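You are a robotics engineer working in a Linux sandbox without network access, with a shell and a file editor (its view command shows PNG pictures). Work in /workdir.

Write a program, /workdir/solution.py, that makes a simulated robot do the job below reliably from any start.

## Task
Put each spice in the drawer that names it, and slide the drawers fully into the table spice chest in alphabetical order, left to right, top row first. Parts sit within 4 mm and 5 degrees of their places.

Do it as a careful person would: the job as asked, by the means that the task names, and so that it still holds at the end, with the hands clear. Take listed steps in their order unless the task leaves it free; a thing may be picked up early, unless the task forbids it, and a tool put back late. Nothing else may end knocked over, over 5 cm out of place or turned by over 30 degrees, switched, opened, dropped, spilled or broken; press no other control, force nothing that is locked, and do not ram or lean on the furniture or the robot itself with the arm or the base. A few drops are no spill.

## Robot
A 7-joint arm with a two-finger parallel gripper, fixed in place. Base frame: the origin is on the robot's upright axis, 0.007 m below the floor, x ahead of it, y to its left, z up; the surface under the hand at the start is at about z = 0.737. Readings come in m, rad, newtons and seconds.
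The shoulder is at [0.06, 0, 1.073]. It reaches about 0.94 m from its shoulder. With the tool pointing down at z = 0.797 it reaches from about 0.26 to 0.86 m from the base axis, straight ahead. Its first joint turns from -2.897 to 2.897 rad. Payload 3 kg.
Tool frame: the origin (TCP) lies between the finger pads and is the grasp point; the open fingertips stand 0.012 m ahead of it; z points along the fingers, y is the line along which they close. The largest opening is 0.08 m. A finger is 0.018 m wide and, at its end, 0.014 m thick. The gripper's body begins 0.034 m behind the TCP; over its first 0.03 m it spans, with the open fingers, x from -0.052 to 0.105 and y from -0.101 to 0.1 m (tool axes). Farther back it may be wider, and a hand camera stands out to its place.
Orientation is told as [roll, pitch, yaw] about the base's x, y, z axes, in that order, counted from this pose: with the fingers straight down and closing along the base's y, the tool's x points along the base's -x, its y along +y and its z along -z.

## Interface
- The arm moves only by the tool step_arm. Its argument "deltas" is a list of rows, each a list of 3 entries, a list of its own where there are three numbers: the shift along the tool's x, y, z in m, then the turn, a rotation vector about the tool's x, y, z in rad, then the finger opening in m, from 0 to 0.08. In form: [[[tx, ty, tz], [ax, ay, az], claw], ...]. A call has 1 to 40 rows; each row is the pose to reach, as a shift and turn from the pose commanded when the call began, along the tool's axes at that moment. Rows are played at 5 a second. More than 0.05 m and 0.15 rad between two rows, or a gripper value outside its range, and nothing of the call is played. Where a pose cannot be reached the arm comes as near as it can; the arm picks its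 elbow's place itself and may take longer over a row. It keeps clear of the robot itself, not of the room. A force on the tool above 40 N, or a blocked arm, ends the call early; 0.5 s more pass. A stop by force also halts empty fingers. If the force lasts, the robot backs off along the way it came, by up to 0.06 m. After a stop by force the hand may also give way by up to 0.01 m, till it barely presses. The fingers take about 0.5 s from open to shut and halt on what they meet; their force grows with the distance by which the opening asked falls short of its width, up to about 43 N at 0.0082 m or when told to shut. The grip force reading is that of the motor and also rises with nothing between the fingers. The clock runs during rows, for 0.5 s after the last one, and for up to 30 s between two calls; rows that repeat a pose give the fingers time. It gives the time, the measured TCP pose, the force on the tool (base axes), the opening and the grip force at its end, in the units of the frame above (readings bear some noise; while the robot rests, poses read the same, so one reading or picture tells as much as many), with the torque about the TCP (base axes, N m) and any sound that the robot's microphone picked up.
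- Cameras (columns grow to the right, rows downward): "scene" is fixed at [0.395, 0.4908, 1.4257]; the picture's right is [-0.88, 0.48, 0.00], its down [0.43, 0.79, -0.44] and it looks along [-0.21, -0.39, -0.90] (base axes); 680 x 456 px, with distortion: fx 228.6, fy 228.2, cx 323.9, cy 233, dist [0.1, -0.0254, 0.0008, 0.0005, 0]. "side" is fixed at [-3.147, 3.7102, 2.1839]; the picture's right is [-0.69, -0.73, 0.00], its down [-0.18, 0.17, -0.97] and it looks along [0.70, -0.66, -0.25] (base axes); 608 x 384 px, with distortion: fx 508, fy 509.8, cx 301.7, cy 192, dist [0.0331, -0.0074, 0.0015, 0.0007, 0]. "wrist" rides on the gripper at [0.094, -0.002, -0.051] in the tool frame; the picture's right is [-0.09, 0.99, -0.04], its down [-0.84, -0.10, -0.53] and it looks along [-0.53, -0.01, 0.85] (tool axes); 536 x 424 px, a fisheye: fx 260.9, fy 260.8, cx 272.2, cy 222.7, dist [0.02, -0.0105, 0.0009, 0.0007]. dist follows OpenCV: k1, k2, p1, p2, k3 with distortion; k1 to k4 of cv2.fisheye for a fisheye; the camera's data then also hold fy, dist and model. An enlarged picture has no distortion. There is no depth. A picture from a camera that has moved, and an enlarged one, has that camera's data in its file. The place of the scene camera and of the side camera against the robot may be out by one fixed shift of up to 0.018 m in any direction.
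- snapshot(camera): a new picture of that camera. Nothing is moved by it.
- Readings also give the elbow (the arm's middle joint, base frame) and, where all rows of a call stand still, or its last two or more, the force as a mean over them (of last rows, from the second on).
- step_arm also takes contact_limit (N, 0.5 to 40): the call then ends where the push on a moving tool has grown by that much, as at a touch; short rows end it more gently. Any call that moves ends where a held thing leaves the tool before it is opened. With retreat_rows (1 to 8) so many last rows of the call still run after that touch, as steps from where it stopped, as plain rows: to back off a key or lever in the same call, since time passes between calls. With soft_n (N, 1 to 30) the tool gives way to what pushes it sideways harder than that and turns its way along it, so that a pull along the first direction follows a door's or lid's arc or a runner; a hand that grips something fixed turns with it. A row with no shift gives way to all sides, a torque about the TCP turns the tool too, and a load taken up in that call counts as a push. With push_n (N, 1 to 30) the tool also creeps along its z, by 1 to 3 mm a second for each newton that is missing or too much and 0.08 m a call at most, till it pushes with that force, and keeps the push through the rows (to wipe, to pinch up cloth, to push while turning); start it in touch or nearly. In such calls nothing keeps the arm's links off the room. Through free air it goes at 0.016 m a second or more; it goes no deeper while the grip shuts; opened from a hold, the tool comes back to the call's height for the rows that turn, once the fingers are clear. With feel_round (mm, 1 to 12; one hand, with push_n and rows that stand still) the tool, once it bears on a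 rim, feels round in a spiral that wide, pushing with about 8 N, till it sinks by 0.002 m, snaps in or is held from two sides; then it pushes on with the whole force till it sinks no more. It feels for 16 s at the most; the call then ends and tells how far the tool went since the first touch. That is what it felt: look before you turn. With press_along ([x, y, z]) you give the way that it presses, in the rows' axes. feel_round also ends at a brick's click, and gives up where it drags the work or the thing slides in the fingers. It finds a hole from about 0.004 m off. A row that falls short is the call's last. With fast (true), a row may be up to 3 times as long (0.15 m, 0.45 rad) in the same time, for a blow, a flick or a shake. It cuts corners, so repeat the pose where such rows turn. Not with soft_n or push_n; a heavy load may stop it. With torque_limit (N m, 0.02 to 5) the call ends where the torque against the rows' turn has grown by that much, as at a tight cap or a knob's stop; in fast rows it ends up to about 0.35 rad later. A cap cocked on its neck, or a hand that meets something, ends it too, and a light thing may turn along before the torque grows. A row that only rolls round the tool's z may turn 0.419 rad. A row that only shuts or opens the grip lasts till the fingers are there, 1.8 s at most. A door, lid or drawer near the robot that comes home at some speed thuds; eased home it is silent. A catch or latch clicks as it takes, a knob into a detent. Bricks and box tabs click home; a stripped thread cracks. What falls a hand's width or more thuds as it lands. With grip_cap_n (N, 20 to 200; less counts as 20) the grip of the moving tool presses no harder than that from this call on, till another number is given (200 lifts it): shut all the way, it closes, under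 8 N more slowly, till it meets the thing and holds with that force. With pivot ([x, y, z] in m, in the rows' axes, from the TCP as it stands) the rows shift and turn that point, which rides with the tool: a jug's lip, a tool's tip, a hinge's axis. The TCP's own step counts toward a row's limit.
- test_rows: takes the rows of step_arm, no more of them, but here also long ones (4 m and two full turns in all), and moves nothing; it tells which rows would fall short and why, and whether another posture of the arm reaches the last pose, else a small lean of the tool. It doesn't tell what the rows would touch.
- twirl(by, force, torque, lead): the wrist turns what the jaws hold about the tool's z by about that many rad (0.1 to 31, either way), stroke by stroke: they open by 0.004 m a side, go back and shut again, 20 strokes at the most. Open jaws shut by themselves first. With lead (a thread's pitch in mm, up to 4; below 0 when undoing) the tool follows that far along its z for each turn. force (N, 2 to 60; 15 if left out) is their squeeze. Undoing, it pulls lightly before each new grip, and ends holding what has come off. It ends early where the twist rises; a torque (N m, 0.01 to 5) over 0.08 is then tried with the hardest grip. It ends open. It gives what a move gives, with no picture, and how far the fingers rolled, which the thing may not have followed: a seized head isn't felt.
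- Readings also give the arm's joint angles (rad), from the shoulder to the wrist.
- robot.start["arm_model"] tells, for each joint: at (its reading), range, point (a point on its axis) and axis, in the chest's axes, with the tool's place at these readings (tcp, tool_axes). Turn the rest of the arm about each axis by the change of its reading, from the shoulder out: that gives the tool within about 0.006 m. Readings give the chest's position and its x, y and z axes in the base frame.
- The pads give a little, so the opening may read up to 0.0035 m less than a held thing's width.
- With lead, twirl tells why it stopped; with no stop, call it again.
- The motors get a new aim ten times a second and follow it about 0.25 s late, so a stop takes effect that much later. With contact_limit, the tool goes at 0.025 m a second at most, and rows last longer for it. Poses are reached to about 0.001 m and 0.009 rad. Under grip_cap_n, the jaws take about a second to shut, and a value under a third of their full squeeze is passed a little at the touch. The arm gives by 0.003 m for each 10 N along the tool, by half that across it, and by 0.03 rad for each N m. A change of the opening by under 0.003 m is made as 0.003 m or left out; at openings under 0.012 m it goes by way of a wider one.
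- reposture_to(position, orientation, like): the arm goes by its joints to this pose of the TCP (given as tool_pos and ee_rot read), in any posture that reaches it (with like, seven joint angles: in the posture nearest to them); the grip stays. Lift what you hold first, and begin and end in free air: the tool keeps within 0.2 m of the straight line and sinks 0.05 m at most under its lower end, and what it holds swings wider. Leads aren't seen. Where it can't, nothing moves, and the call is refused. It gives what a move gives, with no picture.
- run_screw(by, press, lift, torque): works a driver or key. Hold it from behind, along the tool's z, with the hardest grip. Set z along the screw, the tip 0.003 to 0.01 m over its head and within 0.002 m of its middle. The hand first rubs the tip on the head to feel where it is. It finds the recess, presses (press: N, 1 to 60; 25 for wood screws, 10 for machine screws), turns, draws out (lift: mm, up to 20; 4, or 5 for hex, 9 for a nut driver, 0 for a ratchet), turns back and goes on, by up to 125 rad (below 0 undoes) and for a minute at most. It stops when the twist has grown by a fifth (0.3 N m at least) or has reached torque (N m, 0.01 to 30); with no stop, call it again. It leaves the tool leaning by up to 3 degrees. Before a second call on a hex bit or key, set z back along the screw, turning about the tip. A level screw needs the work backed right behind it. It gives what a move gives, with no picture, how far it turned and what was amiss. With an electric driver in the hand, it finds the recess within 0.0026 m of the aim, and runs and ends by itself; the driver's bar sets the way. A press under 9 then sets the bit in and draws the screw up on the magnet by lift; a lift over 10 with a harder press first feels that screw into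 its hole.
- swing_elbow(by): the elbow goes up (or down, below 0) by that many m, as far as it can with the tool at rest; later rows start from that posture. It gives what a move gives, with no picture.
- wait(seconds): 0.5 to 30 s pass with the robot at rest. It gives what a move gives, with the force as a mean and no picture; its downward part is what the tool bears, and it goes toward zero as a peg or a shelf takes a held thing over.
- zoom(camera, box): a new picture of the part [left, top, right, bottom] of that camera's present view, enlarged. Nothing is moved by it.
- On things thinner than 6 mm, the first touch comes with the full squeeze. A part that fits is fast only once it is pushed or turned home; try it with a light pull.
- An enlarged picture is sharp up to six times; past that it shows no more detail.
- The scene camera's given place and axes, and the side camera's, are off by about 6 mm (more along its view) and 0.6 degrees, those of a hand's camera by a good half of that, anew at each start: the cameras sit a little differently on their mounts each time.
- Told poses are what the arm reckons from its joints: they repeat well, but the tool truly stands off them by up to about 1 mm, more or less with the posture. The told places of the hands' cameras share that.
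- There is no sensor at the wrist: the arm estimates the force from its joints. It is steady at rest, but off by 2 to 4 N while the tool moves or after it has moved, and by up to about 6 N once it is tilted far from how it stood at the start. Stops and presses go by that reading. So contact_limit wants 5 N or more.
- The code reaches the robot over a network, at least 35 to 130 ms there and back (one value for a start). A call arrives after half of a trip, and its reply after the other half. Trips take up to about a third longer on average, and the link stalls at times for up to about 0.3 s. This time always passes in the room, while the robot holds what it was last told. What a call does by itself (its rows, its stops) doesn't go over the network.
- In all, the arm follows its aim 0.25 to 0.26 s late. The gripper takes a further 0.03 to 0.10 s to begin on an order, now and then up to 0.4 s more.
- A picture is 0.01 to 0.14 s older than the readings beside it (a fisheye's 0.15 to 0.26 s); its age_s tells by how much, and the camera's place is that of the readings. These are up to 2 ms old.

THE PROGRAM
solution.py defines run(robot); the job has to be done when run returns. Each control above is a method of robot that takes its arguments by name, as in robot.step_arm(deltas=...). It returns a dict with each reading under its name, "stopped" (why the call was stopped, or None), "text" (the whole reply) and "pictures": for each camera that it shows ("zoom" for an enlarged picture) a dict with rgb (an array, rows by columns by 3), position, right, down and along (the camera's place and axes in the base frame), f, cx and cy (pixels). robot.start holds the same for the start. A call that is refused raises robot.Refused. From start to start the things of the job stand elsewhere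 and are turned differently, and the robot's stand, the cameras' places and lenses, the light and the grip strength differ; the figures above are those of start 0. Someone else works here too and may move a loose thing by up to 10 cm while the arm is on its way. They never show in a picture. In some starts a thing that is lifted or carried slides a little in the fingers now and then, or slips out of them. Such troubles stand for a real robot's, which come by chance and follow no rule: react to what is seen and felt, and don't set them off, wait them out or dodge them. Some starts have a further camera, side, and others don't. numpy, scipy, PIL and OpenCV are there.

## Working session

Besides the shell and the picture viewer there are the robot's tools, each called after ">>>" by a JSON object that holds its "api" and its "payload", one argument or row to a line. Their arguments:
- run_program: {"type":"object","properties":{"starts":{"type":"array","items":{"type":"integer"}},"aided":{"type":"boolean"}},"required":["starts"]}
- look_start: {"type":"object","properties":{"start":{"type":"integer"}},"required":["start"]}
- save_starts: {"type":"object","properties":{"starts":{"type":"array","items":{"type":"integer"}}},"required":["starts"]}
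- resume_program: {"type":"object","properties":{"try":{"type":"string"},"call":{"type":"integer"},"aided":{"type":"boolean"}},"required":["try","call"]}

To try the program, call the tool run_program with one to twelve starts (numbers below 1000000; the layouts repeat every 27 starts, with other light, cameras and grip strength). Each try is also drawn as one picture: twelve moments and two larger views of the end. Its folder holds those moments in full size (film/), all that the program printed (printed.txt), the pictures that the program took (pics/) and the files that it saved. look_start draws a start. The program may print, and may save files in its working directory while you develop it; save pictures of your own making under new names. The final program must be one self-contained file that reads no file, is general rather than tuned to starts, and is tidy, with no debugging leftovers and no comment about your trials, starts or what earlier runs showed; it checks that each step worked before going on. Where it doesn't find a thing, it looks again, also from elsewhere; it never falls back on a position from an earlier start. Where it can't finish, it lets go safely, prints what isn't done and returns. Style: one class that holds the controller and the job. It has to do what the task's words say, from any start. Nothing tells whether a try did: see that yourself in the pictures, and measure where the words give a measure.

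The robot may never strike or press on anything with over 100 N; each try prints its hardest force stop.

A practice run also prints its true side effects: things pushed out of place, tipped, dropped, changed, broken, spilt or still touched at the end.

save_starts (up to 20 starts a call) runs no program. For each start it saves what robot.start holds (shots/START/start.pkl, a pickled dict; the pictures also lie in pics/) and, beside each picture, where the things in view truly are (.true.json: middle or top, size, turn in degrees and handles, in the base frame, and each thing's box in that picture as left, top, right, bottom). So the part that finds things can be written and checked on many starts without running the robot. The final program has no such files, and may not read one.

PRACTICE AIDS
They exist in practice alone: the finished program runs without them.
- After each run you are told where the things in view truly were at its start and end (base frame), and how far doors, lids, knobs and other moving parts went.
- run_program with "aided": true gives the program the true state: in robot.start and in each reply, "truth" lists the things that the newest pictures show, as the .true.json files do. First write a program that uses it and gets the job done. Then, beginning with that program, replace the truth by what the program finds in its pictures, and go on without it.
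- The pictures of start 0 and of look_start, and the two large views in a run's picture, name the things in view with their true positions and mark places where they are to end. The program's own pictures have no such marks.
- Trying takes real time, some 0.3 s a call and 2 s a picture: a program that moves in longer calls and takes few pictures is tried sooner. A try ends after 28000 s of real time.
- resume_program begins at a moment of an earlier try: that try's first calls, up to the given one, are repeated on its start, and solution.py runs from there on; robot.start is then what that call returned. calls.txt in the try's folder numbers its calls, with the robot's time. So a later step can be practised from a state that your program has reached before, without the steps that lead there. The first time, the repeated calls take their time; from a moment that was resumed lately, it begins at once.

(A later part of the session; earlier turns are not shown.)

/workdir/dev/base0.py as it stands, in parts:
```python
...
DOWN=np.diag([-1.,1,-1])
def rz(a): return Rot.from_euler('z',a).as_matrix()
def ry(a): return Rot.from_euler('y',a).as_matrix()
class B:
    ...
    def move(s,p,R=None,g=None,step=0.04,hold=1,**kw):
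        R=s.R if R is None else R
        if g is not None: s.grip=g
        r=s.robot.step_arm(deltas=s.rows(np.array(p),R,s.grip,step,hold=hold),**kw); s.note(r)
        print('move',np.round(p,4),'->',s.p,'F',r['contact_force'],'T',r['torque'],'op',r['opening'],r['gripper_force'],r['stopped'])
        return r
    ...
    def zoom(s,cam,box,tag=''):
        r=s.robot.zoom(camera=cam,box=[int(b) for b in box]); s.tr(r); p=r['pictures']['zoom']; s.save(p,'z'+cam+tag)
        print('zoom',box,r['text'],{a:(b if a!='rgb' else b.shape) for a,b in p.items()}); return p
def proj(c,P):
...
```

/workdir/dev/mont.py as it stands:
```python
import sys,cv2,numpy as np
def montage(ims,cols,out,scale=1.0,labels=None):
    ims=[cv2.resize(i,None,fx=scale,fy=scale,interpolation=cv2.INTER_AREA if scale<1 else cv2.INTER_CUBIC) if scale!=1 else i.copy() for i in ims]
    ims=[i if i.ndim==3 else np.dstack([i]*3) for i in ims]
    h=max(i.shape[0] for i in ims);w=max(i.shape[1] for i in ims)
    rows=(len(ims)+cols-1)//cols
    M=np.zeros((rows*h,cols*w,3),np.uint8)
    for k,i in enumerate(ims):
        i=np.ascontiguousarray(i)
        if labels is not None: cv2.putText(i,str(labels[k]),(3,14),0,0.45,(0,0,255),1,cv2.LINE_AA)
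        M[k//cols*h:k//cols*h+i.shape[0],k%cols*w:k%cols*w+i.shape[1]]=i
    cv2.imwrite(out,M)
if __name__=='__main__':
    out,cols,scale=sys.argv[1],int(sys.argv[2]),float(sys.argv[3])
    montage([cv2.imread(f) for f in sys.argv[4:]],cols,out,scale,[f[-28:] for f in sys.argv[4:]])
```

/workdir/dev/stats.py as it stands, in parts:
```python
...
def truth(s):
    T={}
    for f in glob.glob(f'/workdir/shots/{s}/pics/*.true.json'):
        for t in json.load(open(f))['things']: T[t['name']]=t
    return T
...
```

View /workdir/view/a.png

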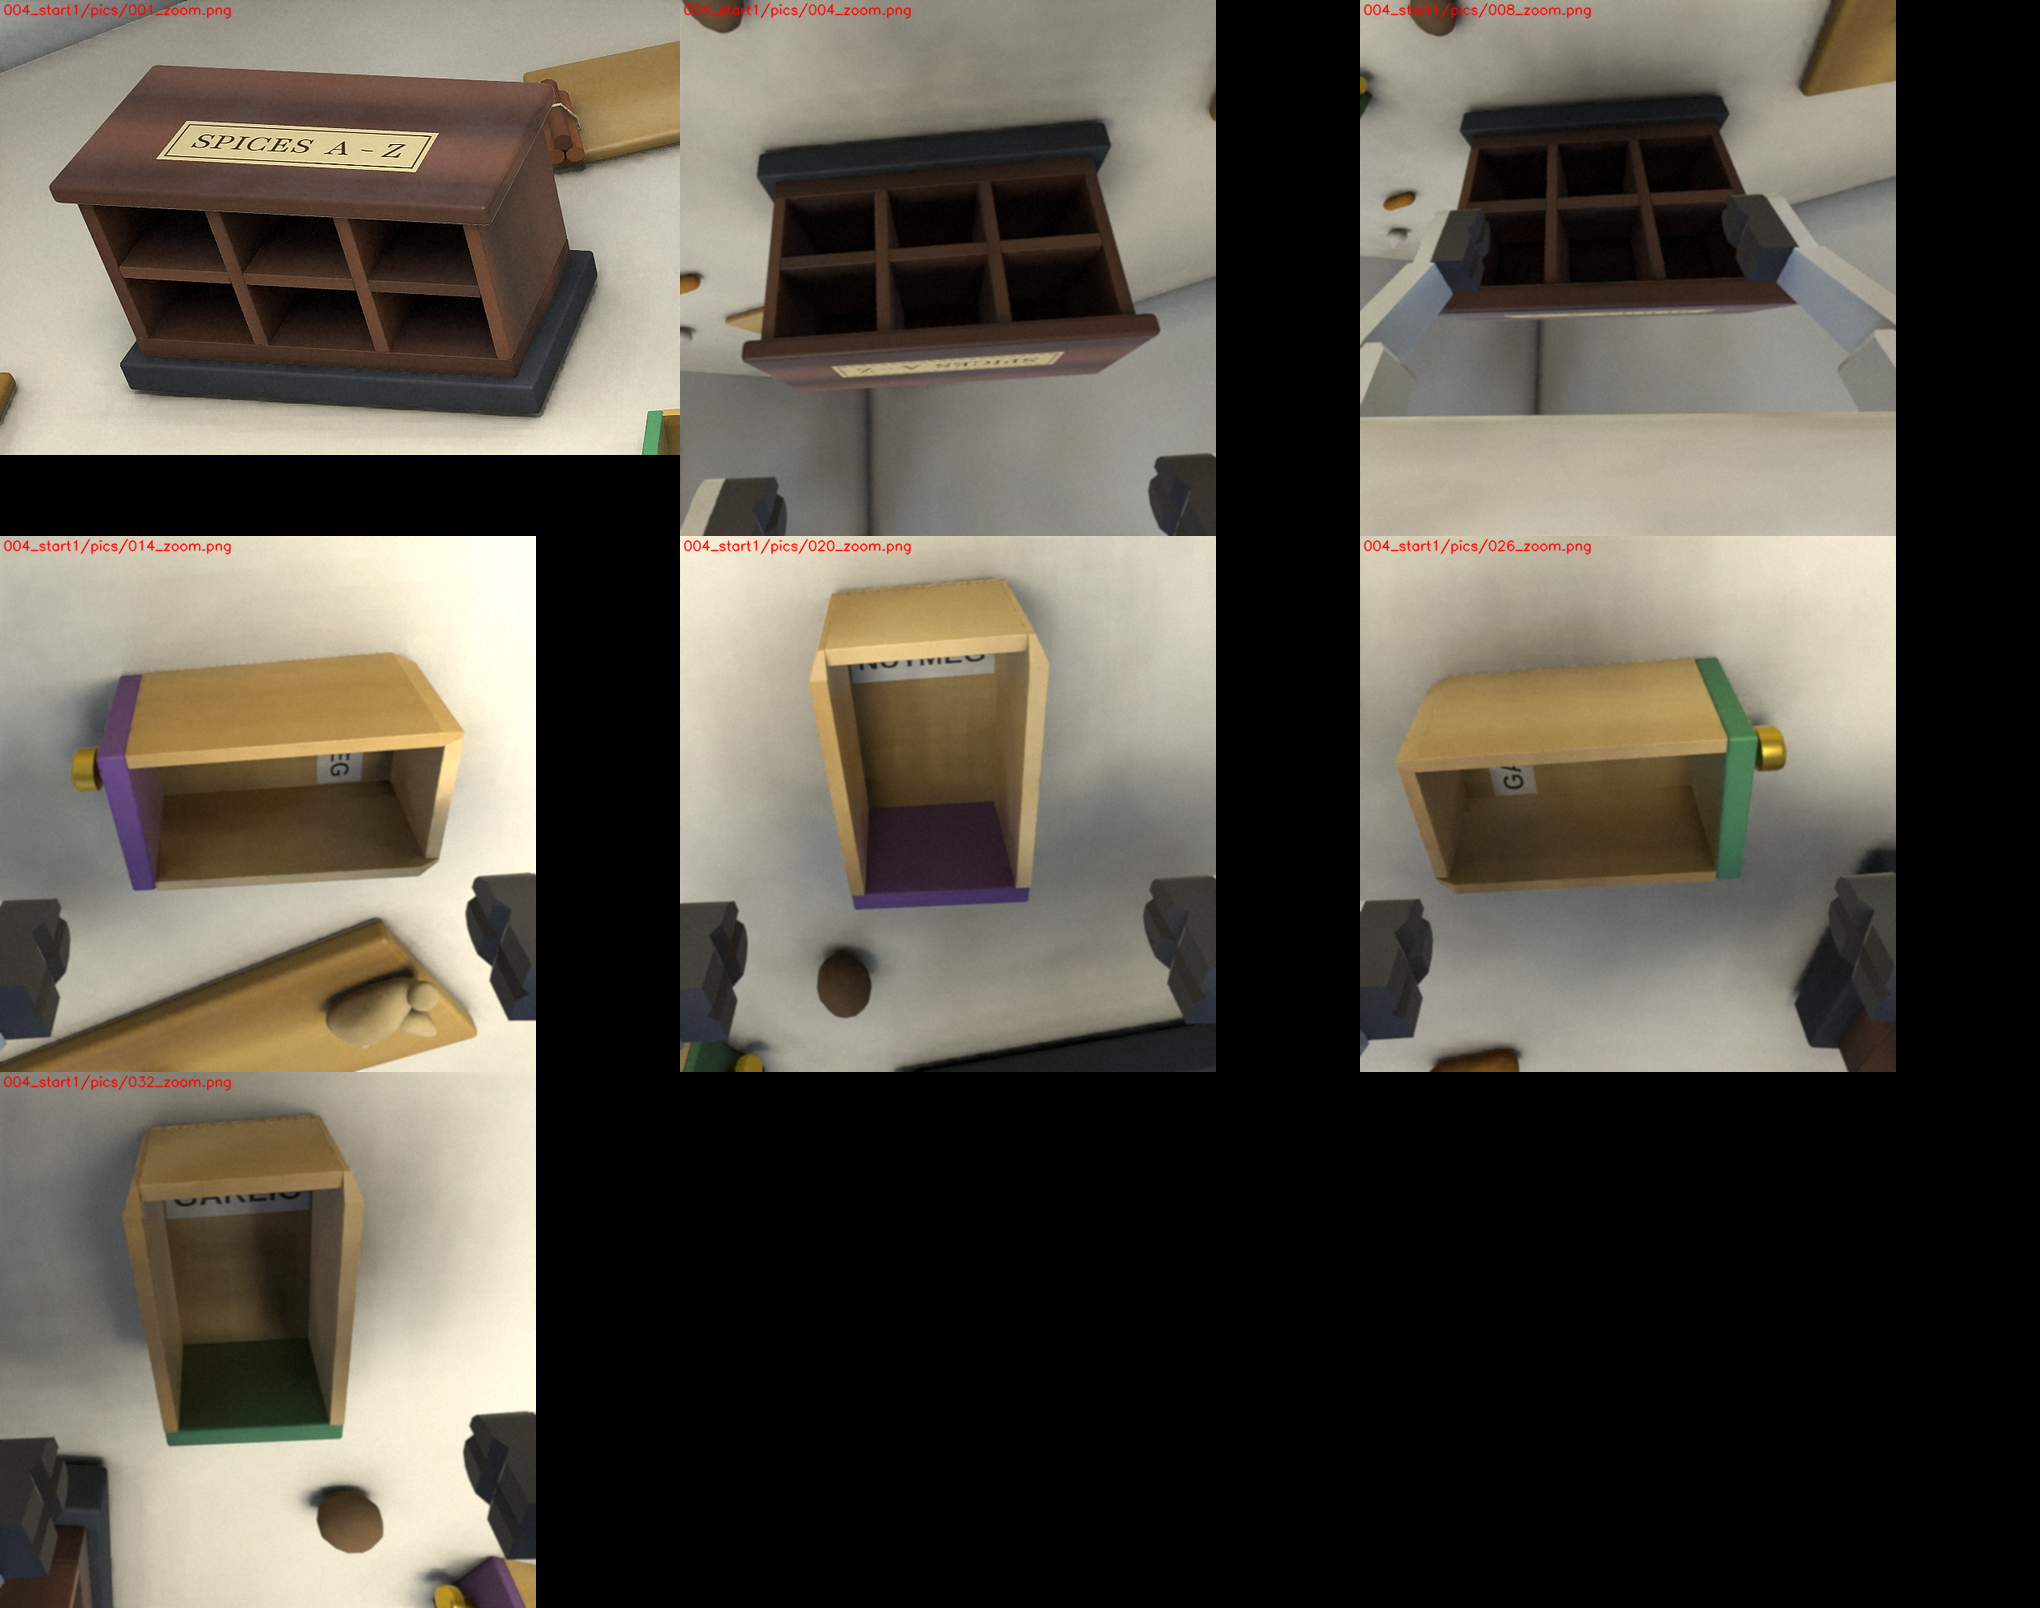

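```bash
cd /workdir; cat dev/base0.py > solution.py; cat >> solution.py <<'E'
def run(robot):
    b=B(robot)
    T=dict(b.truth)
    sc=robot.start['pictures']['scene']
    w=robot.start['pictures']['wrist']
    Rc=b.R.T@np.array([w['right'],w['down'],w['along']]).T; pc=b.R.T@(w['position']-b.p)
    P=np.array([0.5,0.25,1.17]); v=P-sc['position']; a0=np.arctan2(v[1],v[0])
    for a in (a0,a0+np.pi/2,a0+np.pi):
        b.move(P,rz(a)@DOWN,hold=2)
        u,v=proj(sc,P+[0,0,0.09])[0]
        b.zoom('scene',[u-100,max(0,v-70),u+100,max(0,v-70)+134])
    P=np.array([0.4,0.2,0.98]); v=P-sc['position']; a0=np.arctan2(v[1],v[0]); el=np.arctan2(-v[2],np.hypot(*v[:2]))
    for a in (np.pi,np.pi/2,0):
        R=rz(a0)@ry(el)@rz(a)@DOWN
        b.move(P,R,hold=2)
        u,v=proj(sc,P-R[:,2]*0.07)[0]
        b.zoom('scene',[u-105,max(0,v-70),u+105,max(0,v-70)+140])
        u,v=proj(sc,P-R[:,2]*0.015)[0]
        b.zoom('scene',[u-56,v-38,u+56,v+38])
    def look(tgt,az,el,dist,half,flip=0):
        al=np.array([np.cos(az)*np.cos(el),np.sin(az)*np.cos(el),-np.sin(el)])
        rt=np.array([-np.sin(az),np.cos(az),0]); dn=np.cross(al,rt)
        C=np.array([rt,dn,al]).T@rz(flip); R=C@Rc.T; p=tgt-al*dist-R@pc
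        b.move(p,R,hold=2)
        b.zoom('wrist',[w['cx']-half,w['cy']-half,w['cx']+half,w['cy']+half])
    c=T['table spice chest']; C=np.array(c['centre']); inward=np.radians(c['yaw'])+np.pi/2
    look(C,inward+0.5,0.9,0.28,110)
    look(C,inward+0.2,0.55,0.24,120)
    look(C,inward+0.05,0.25,0.24,120)
    look(C,inward+0.6,0.3,0.24,120)
    look(C,inward+1.2,0.4,0.26,110)
    look(C,inward+1.2,1.3,0.26,120)
    look(C,inward+1.2,1.3,0.26,120,np.pi/2)
    look(C,inward+0.6,1.0,0.26,120,np.pi*0.9)
    look(C,inward+0.5,0.6,0.26,120,np.pi*0.9)
    look(C,inward+0.5,0.7,0.26,120,np.pi/2)
    t=T['turmeric spice drawer']; P=np.array(t['centre']); 
    b.move(P+[0,0,0.25],DOWN)
    for az,el,fl in [(0,1.5,0),(0,0.45,0),(-0.9,0.5,0),(-1.5,0.6,0),(0,0.8,0),(0.9,0.5,0),(1.57,0.45,0),(1.57,1.0,0),(1.57,1.5,1.2)]:
        look(P,az,el,0.17,80,fl)
E
python3 - <<'E'
import sys; sys.path.insert(0,'/workdir/dev')
from stats import *
for s in range(27):
    T=truth(s)
    for n,t in T.items():
        x,y=t['centre'][0]-.06,t['centre'][1]; r=np.hypot(x,y)
        if r>0.79: print(s,n,round(r,3),'long axis vs radial',round((t['yaw']+90-np.degrees(np.arctan2(y,x))+180)%360-180),end=' | ')
print()
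import collections
D=collections.defaultdict(list)
for s in range(27):
    for n,t in truth(s).items(): D[n].append(t['size']+[t['tilt'],t['foot_top_z'][1]-t['foot_top_z'][0]])
for n,v in D.items(): print(n,np.min(v,0).round(3),np.max(v,0).round(3))
E
```

```text
0 cinnamon spice drawer 0.804 long axis vs radial -128 | 0 large nutmeg 0.8 long axis vs radial -111 | 0 turmeric finger 0.79 long axis vs radial -61 | 1 dried chilli 0.889 long axis vs radial 44 | 1 cinnamon spice drawer 0.816 long axis vs radial 167 | 1 ginger root 0.837 long axis vs radial 105 | 2 chilli spice drawer 0.831 long axis vs radial -98 | 3 small garlic bulb 0.818 long axis vs radial -51 | 4 dried chilli 0.816 long axis vs radial -16 | 5 cinnamon bundle 0.803 long axis vs radial 29 | 5 ginger root 0.877 long axis vs radial -100 | 6 ginger root 0.826 long axis vs radial -29 | 7 dried chilli 0.849 long axis vs radial -55 | 8 dried chilli 0.822 long axis vs radial -137 | 9 dried chilli 0.79 long axis vs radial -59 | 10 small garlic bulb 0.877 long axis vs radial 139 | 10 ginger root 0.867 long axis vs radial 125 | 11 ginger root 0.824 long axis vs radial 31 | 11 large nutmeg 0.864 long axis vs radial -108 | 12 dried chilli 0.806 long axis vs radial -11 | 12 large nutmeg 0.869 long axis vs radial -90 | 13 dried chilli 0.801 long axis vs radial -167 | 14 garlic spice drawer 0.863 long axis vs radial -47 | 15 dried chilli 0.795 long axis vs radial -126 | 15 cinnamon bundle 0.851 long axis vs radial -140 | 15 small garlic bulb 0.841 long axis vs radial 142 | 16 ginger root 0.838 long axis vs radial 22 | 16 large nutmeg 0.805 long axis vs radial -111 | 17 cinnamon bundle 0.82 long axis vs radial 74 | 17 large nutmeg 0.792 long axis vs radial -56 | 18 dried chilli 0.829 long axis vs radial 179 | 18 large nutmeg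 0.838 long axis vs radial 144 | 20 ginger root 0.875 long axis vs radial 109 | 20 large nutmeg 0.79 long axis vs radial 180 | 21 ginger root 0.875 long axis vs radial 165 | 24 ginger root 0.816 long axis vs radial -175 | 25 ginger root 0.832 long axis vs radial -145 | 26 dried chilli 0.811 long axis vs radial 60 | 
chilli spice drawer [0.046 0.093 0.033 0.    0.033] [0.05  0.101 0.036 0.    0.036]
dried chilli [0.016 0.046 0.016 4.    0.018] [0.017 0.05  0.017 9.    0.025]
cinnamon spice drawer [0.046 0.093 0.033 0.    0.033] [0.05  0.101 0.036 0.    0.036]
cinnamon bundle [0.02  0.055 0.018 0.    0.018] [2.20e-02 6.00e-02 2.00e-02 1.17e+02 3.10e-02]
garlic spice drawer [0.046 0.093 0.033 0.    0.033] [0.05  0.101 0.036 0.    0.036]
small garlic bulb [0.03  0.03  0.025 0.    0.025] [3.30e-02 3.30e-02 2.70e-02 1.33e+02 5.10e-02]
ginger spice drawer [0.046 0.093 0.033 0.    0.033] [0.05  0.101 0.036 0.    0.036]
ginger root [0.024 0.047 0.015 0.    0.015] [0.026 0.051 0.016 0.    0.016]
nutmeg spice drawer [0.046 0.093 0.033 0.    0.033] [0.05  0.101 0.036 0.    0.036]
large nutmeg [0.018 0.026 0.018 0.    0.018] [0.02  0.028 0.02  0.    0.02 ]
turmeric spice drawer [0.046 0.093 0.033 0.    0.033] [0.05  0.101 0.036 0.    0.036]
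turmeric finger [0.014 0.049 0.014 0.    0.014] [0.016 0.053 0.016 0.    0.016]
table spice chest [0.189 0.097 0.119 0.    0.119] [0.202 0.103 0.127 0.    0.126]
beech spice board [0.209 0.084 0.01  0.    0.01 ] [2.25e-01 8.90e-02 1.10e-02 1.80e+02 1.10e-02]
oak spice board [0.224 0.079 0.011 0.    0.01 ] [0.224 0.079 0.011 0.    0.01 ]
```

>>> {"api": "run_program", "payload": {
  "starts": [1],
  "aided": true
}}

```text
start 1: the program ran to its end; ended at 73 s after 54 calls; force stops 0; side effects: none; picture: runs/005_start1/film.png
truly, at the start (base frame, m): chilli spice drawer middle [0.544, -0.129, 0.751], turned 54.0 degrees; dried chilli middle [0.751, 0.559, 0.751], turned -7.0 degrees; cinnamon spice drawer middle [0.476, 0.702, 0.751], turned 136.0 degrees; cinnamon bundle middle [0.798, 0.192, 0.754], turned 70.0 degrees; garlic spice drawer middle [0.524, 0.263, 0.751], turned 144.0 degrees; small garlic bulb middle [0.687, -0.074, 0.747], turned -45.0 degrees; ginger spice drawer middle [0.399, 0.493, 0.751], turned 59.0 degrees; ginger root middle [0.64, 0.604, 0.752], turned 61.0 degrees; nutmeg spice drawer middle [0.547, 0.503, 0.751], turned 27.0 degrees; large nutmeg middle [0.566, 0.382, 0.744], turned 48.0 degrees; turmeric spice drawer middle [0.5, 0.034, 0.751], turned 180.0 degrees; turmeric finger middle [0.641, 0.084, 0.742], turned 159.0 degrees; table spice chest middle [0.72, 0.334, 0.794], turned -135.0 degrees
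truly, at the end (base frame, m): chilli spice drawer middle [0.544, -0.129, 0.751], turned 54.0 degrees; dried chilli middle [0.751, 0.559, 0.751], turned -7.0 degrees; cinnamon spice drawer middle [0.476, 0.702, 0.751], turned 136.0 degrees; cinnamon bundle middle [0.798, 0.192, 0.754], turned 70.0 degrees; garlic spice drawer middle [0.524, 0.263, 0.751], turned 144.0 degrees; small garlic bulb middle [0.687, -0.074, 0.747], turned -45.0 degrees; ginger spice drawer middle [0.399, 0.493, 0.751], turned 59.0 degrees; ginger root middle [0.64, 0.604, 0.752], turned 61.0 degrees; nutmeg spice drawer middle [0.547, 0.503, 0.751], turned 27.0 degrees; large nutmeg middle [0.566, 0.382, 0.744], turned 48.0 degrees; turmeric spice drawer middle [0.5, 0.034, 0.751], turned 180.0 degrees; turmeric finger middle [0.641, 0.084, 0.742], turned 159.0 degrees; beech spice board middle [0.791, 0.088, 0.739], turned -108.0 degrees; table spice chest middle [0.72, 0.334, 0.794], turned -135.0 degrees
3]), 'along': array([ 0.0562, -0.8224, -0.5661]), 'f': 805.0, 'cx': 268.2, 'cy': 270.3, 'age_s': 0.193, 'rgb': (536, 536, 3)}
move [0.4863 0.047  0.8456] -> [0.4859 0.0469 0.8453] F [2.1, 1.9, -0.4] T [0.08, 0.25, -0.06] op 0.08 0.1 None
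zoom [201.10000000000002, 126.69999999999999, 361.1, 286.7] 3.15 times; it has an f, cx and cy of its own {'position': array([0.3813, 0.034 , 0.8725]), 'right': array([0.0011, 1.    , 0.0065]), 'down': array([ 0.7163, -0.0054,  0.6978]), 'along': array([ 0.6978,  0.0039, -0.7163]), 'f': 805.0, 'cx': 268.2, 'cy': 270.3, 'age_s': 0.206, 'rgb': (536, 536, 3)}
move [0.4643 0.01   0.8373] -> [0.464  0.0103 0.8375] F [0.1, 1.8, -0.9] T [0.13, 0.02, 0.07] op 0.08 0.1 None
zoom [201.10000000000002, 126.69999999999999, 361.1, 286.7] 3.15 times; it has an f, cx and cy of its own {'position': array([ 0.4072, -0.0822,  0.8328]), 'right': array([-0.7849,  0.6195, -0.0021]), 'down': array([0.2943, 0.3758, 0.8787]), 'along': array([ 0.5452,  0.6891, -0.4774]), 'f': 805.0, 'cx': 268.2, 'cy': 270.3, 'age_s': 0.207, 'rgb': (536, 536, 3)}
move [ 0.487  -0.0113  0.8352] -> [ 0.4871 -0.0117  0.8345] F [1.3, 1.8, 0.5] T [0.03, 0.06, 0.17] op 0.08 0.0 None
zoom [201.10000000000002, 126.69999999999999, 361.1, 286.7] 3.15 times; it has an f, cx and cy of its own {'position': array([ 0.4996, -0.1191,  0.8249]), 'right': array([-1.   ,  0.002,  0.003]), 'down': array([0.0036, 0.4365, 0.8997]), 'along': array([ 6.000e-04,  8.997e-01, -4.365e-01]), 'f': 805.0, 'cx': 268.2, 'cy': 270.3, 'age_s': 0.199, 'rgb': (536, 536, 3)}
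move [0.487  0.0394 0.8464] -> [0.4872 0.0394 0.8471] F [1.2, 0.9, 1.9] T [0.16, 0.22, 0.06] op 0.08 0.2 None
zoom [201.10000000000002, 126.69999999999999, 361.1, 286.7] 3.15 times; it has an f, cx and cy of its own {'position': array([ 0.4995, -0.0574,  0.8946]), 'right': array([-1.    ,  0.0025, -0.0055]), 'down': array([-0.0009,  0.8387,  0.5446]), 'along': array([ 0.006 ,  0.5445, -0.8387]), 'f': 805.0, 'cx': 268.2, 'cy': 270.3, 'age_s': 0.191, 'rgb': (536, 536, 3)}
move [0.5476 0.0608 0.8305] -> [0.5471 0.0615 0.8302] F [0.0, -0.2, -1.0] T [0.24, 0.03, 0.13] op 0.08 0.1 None
zoom [201.10000000000002, 126.69999999999999, 361.1, 286.7] 3.15 times; it has an f, cx and cy of its own {'position': array([0.5002, 0.0229, 0.9207]), 'right': array([-0.3656,  0.9287,  0.0624]), 'down': array([0.9307, 0.3651, 0.02  ]), 'along': array([-0.0042,  0.0654, -0.9978]), 'f': 805.0, 'cx': 268.2, 'cy': 270.3, 'age_s': 0.215, 'rgb': (536, 536, 3)}
```

```bash
cd /workdir; F=(runs/005_start1/pics/*zoom*.png); echo ${#F[@]}; python3 dev/mont.py view/a.png 3 1 ${F[@]:0:9}; python3 dev/mont.py view/b.png 4 0.9 ${F[@]:9:10};python3 dev/mont.py view/c.png 3 1 ${F[@]:19:9}; grep move runs/005_start1/printed.txt | grep -v None
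```

```text
28
```

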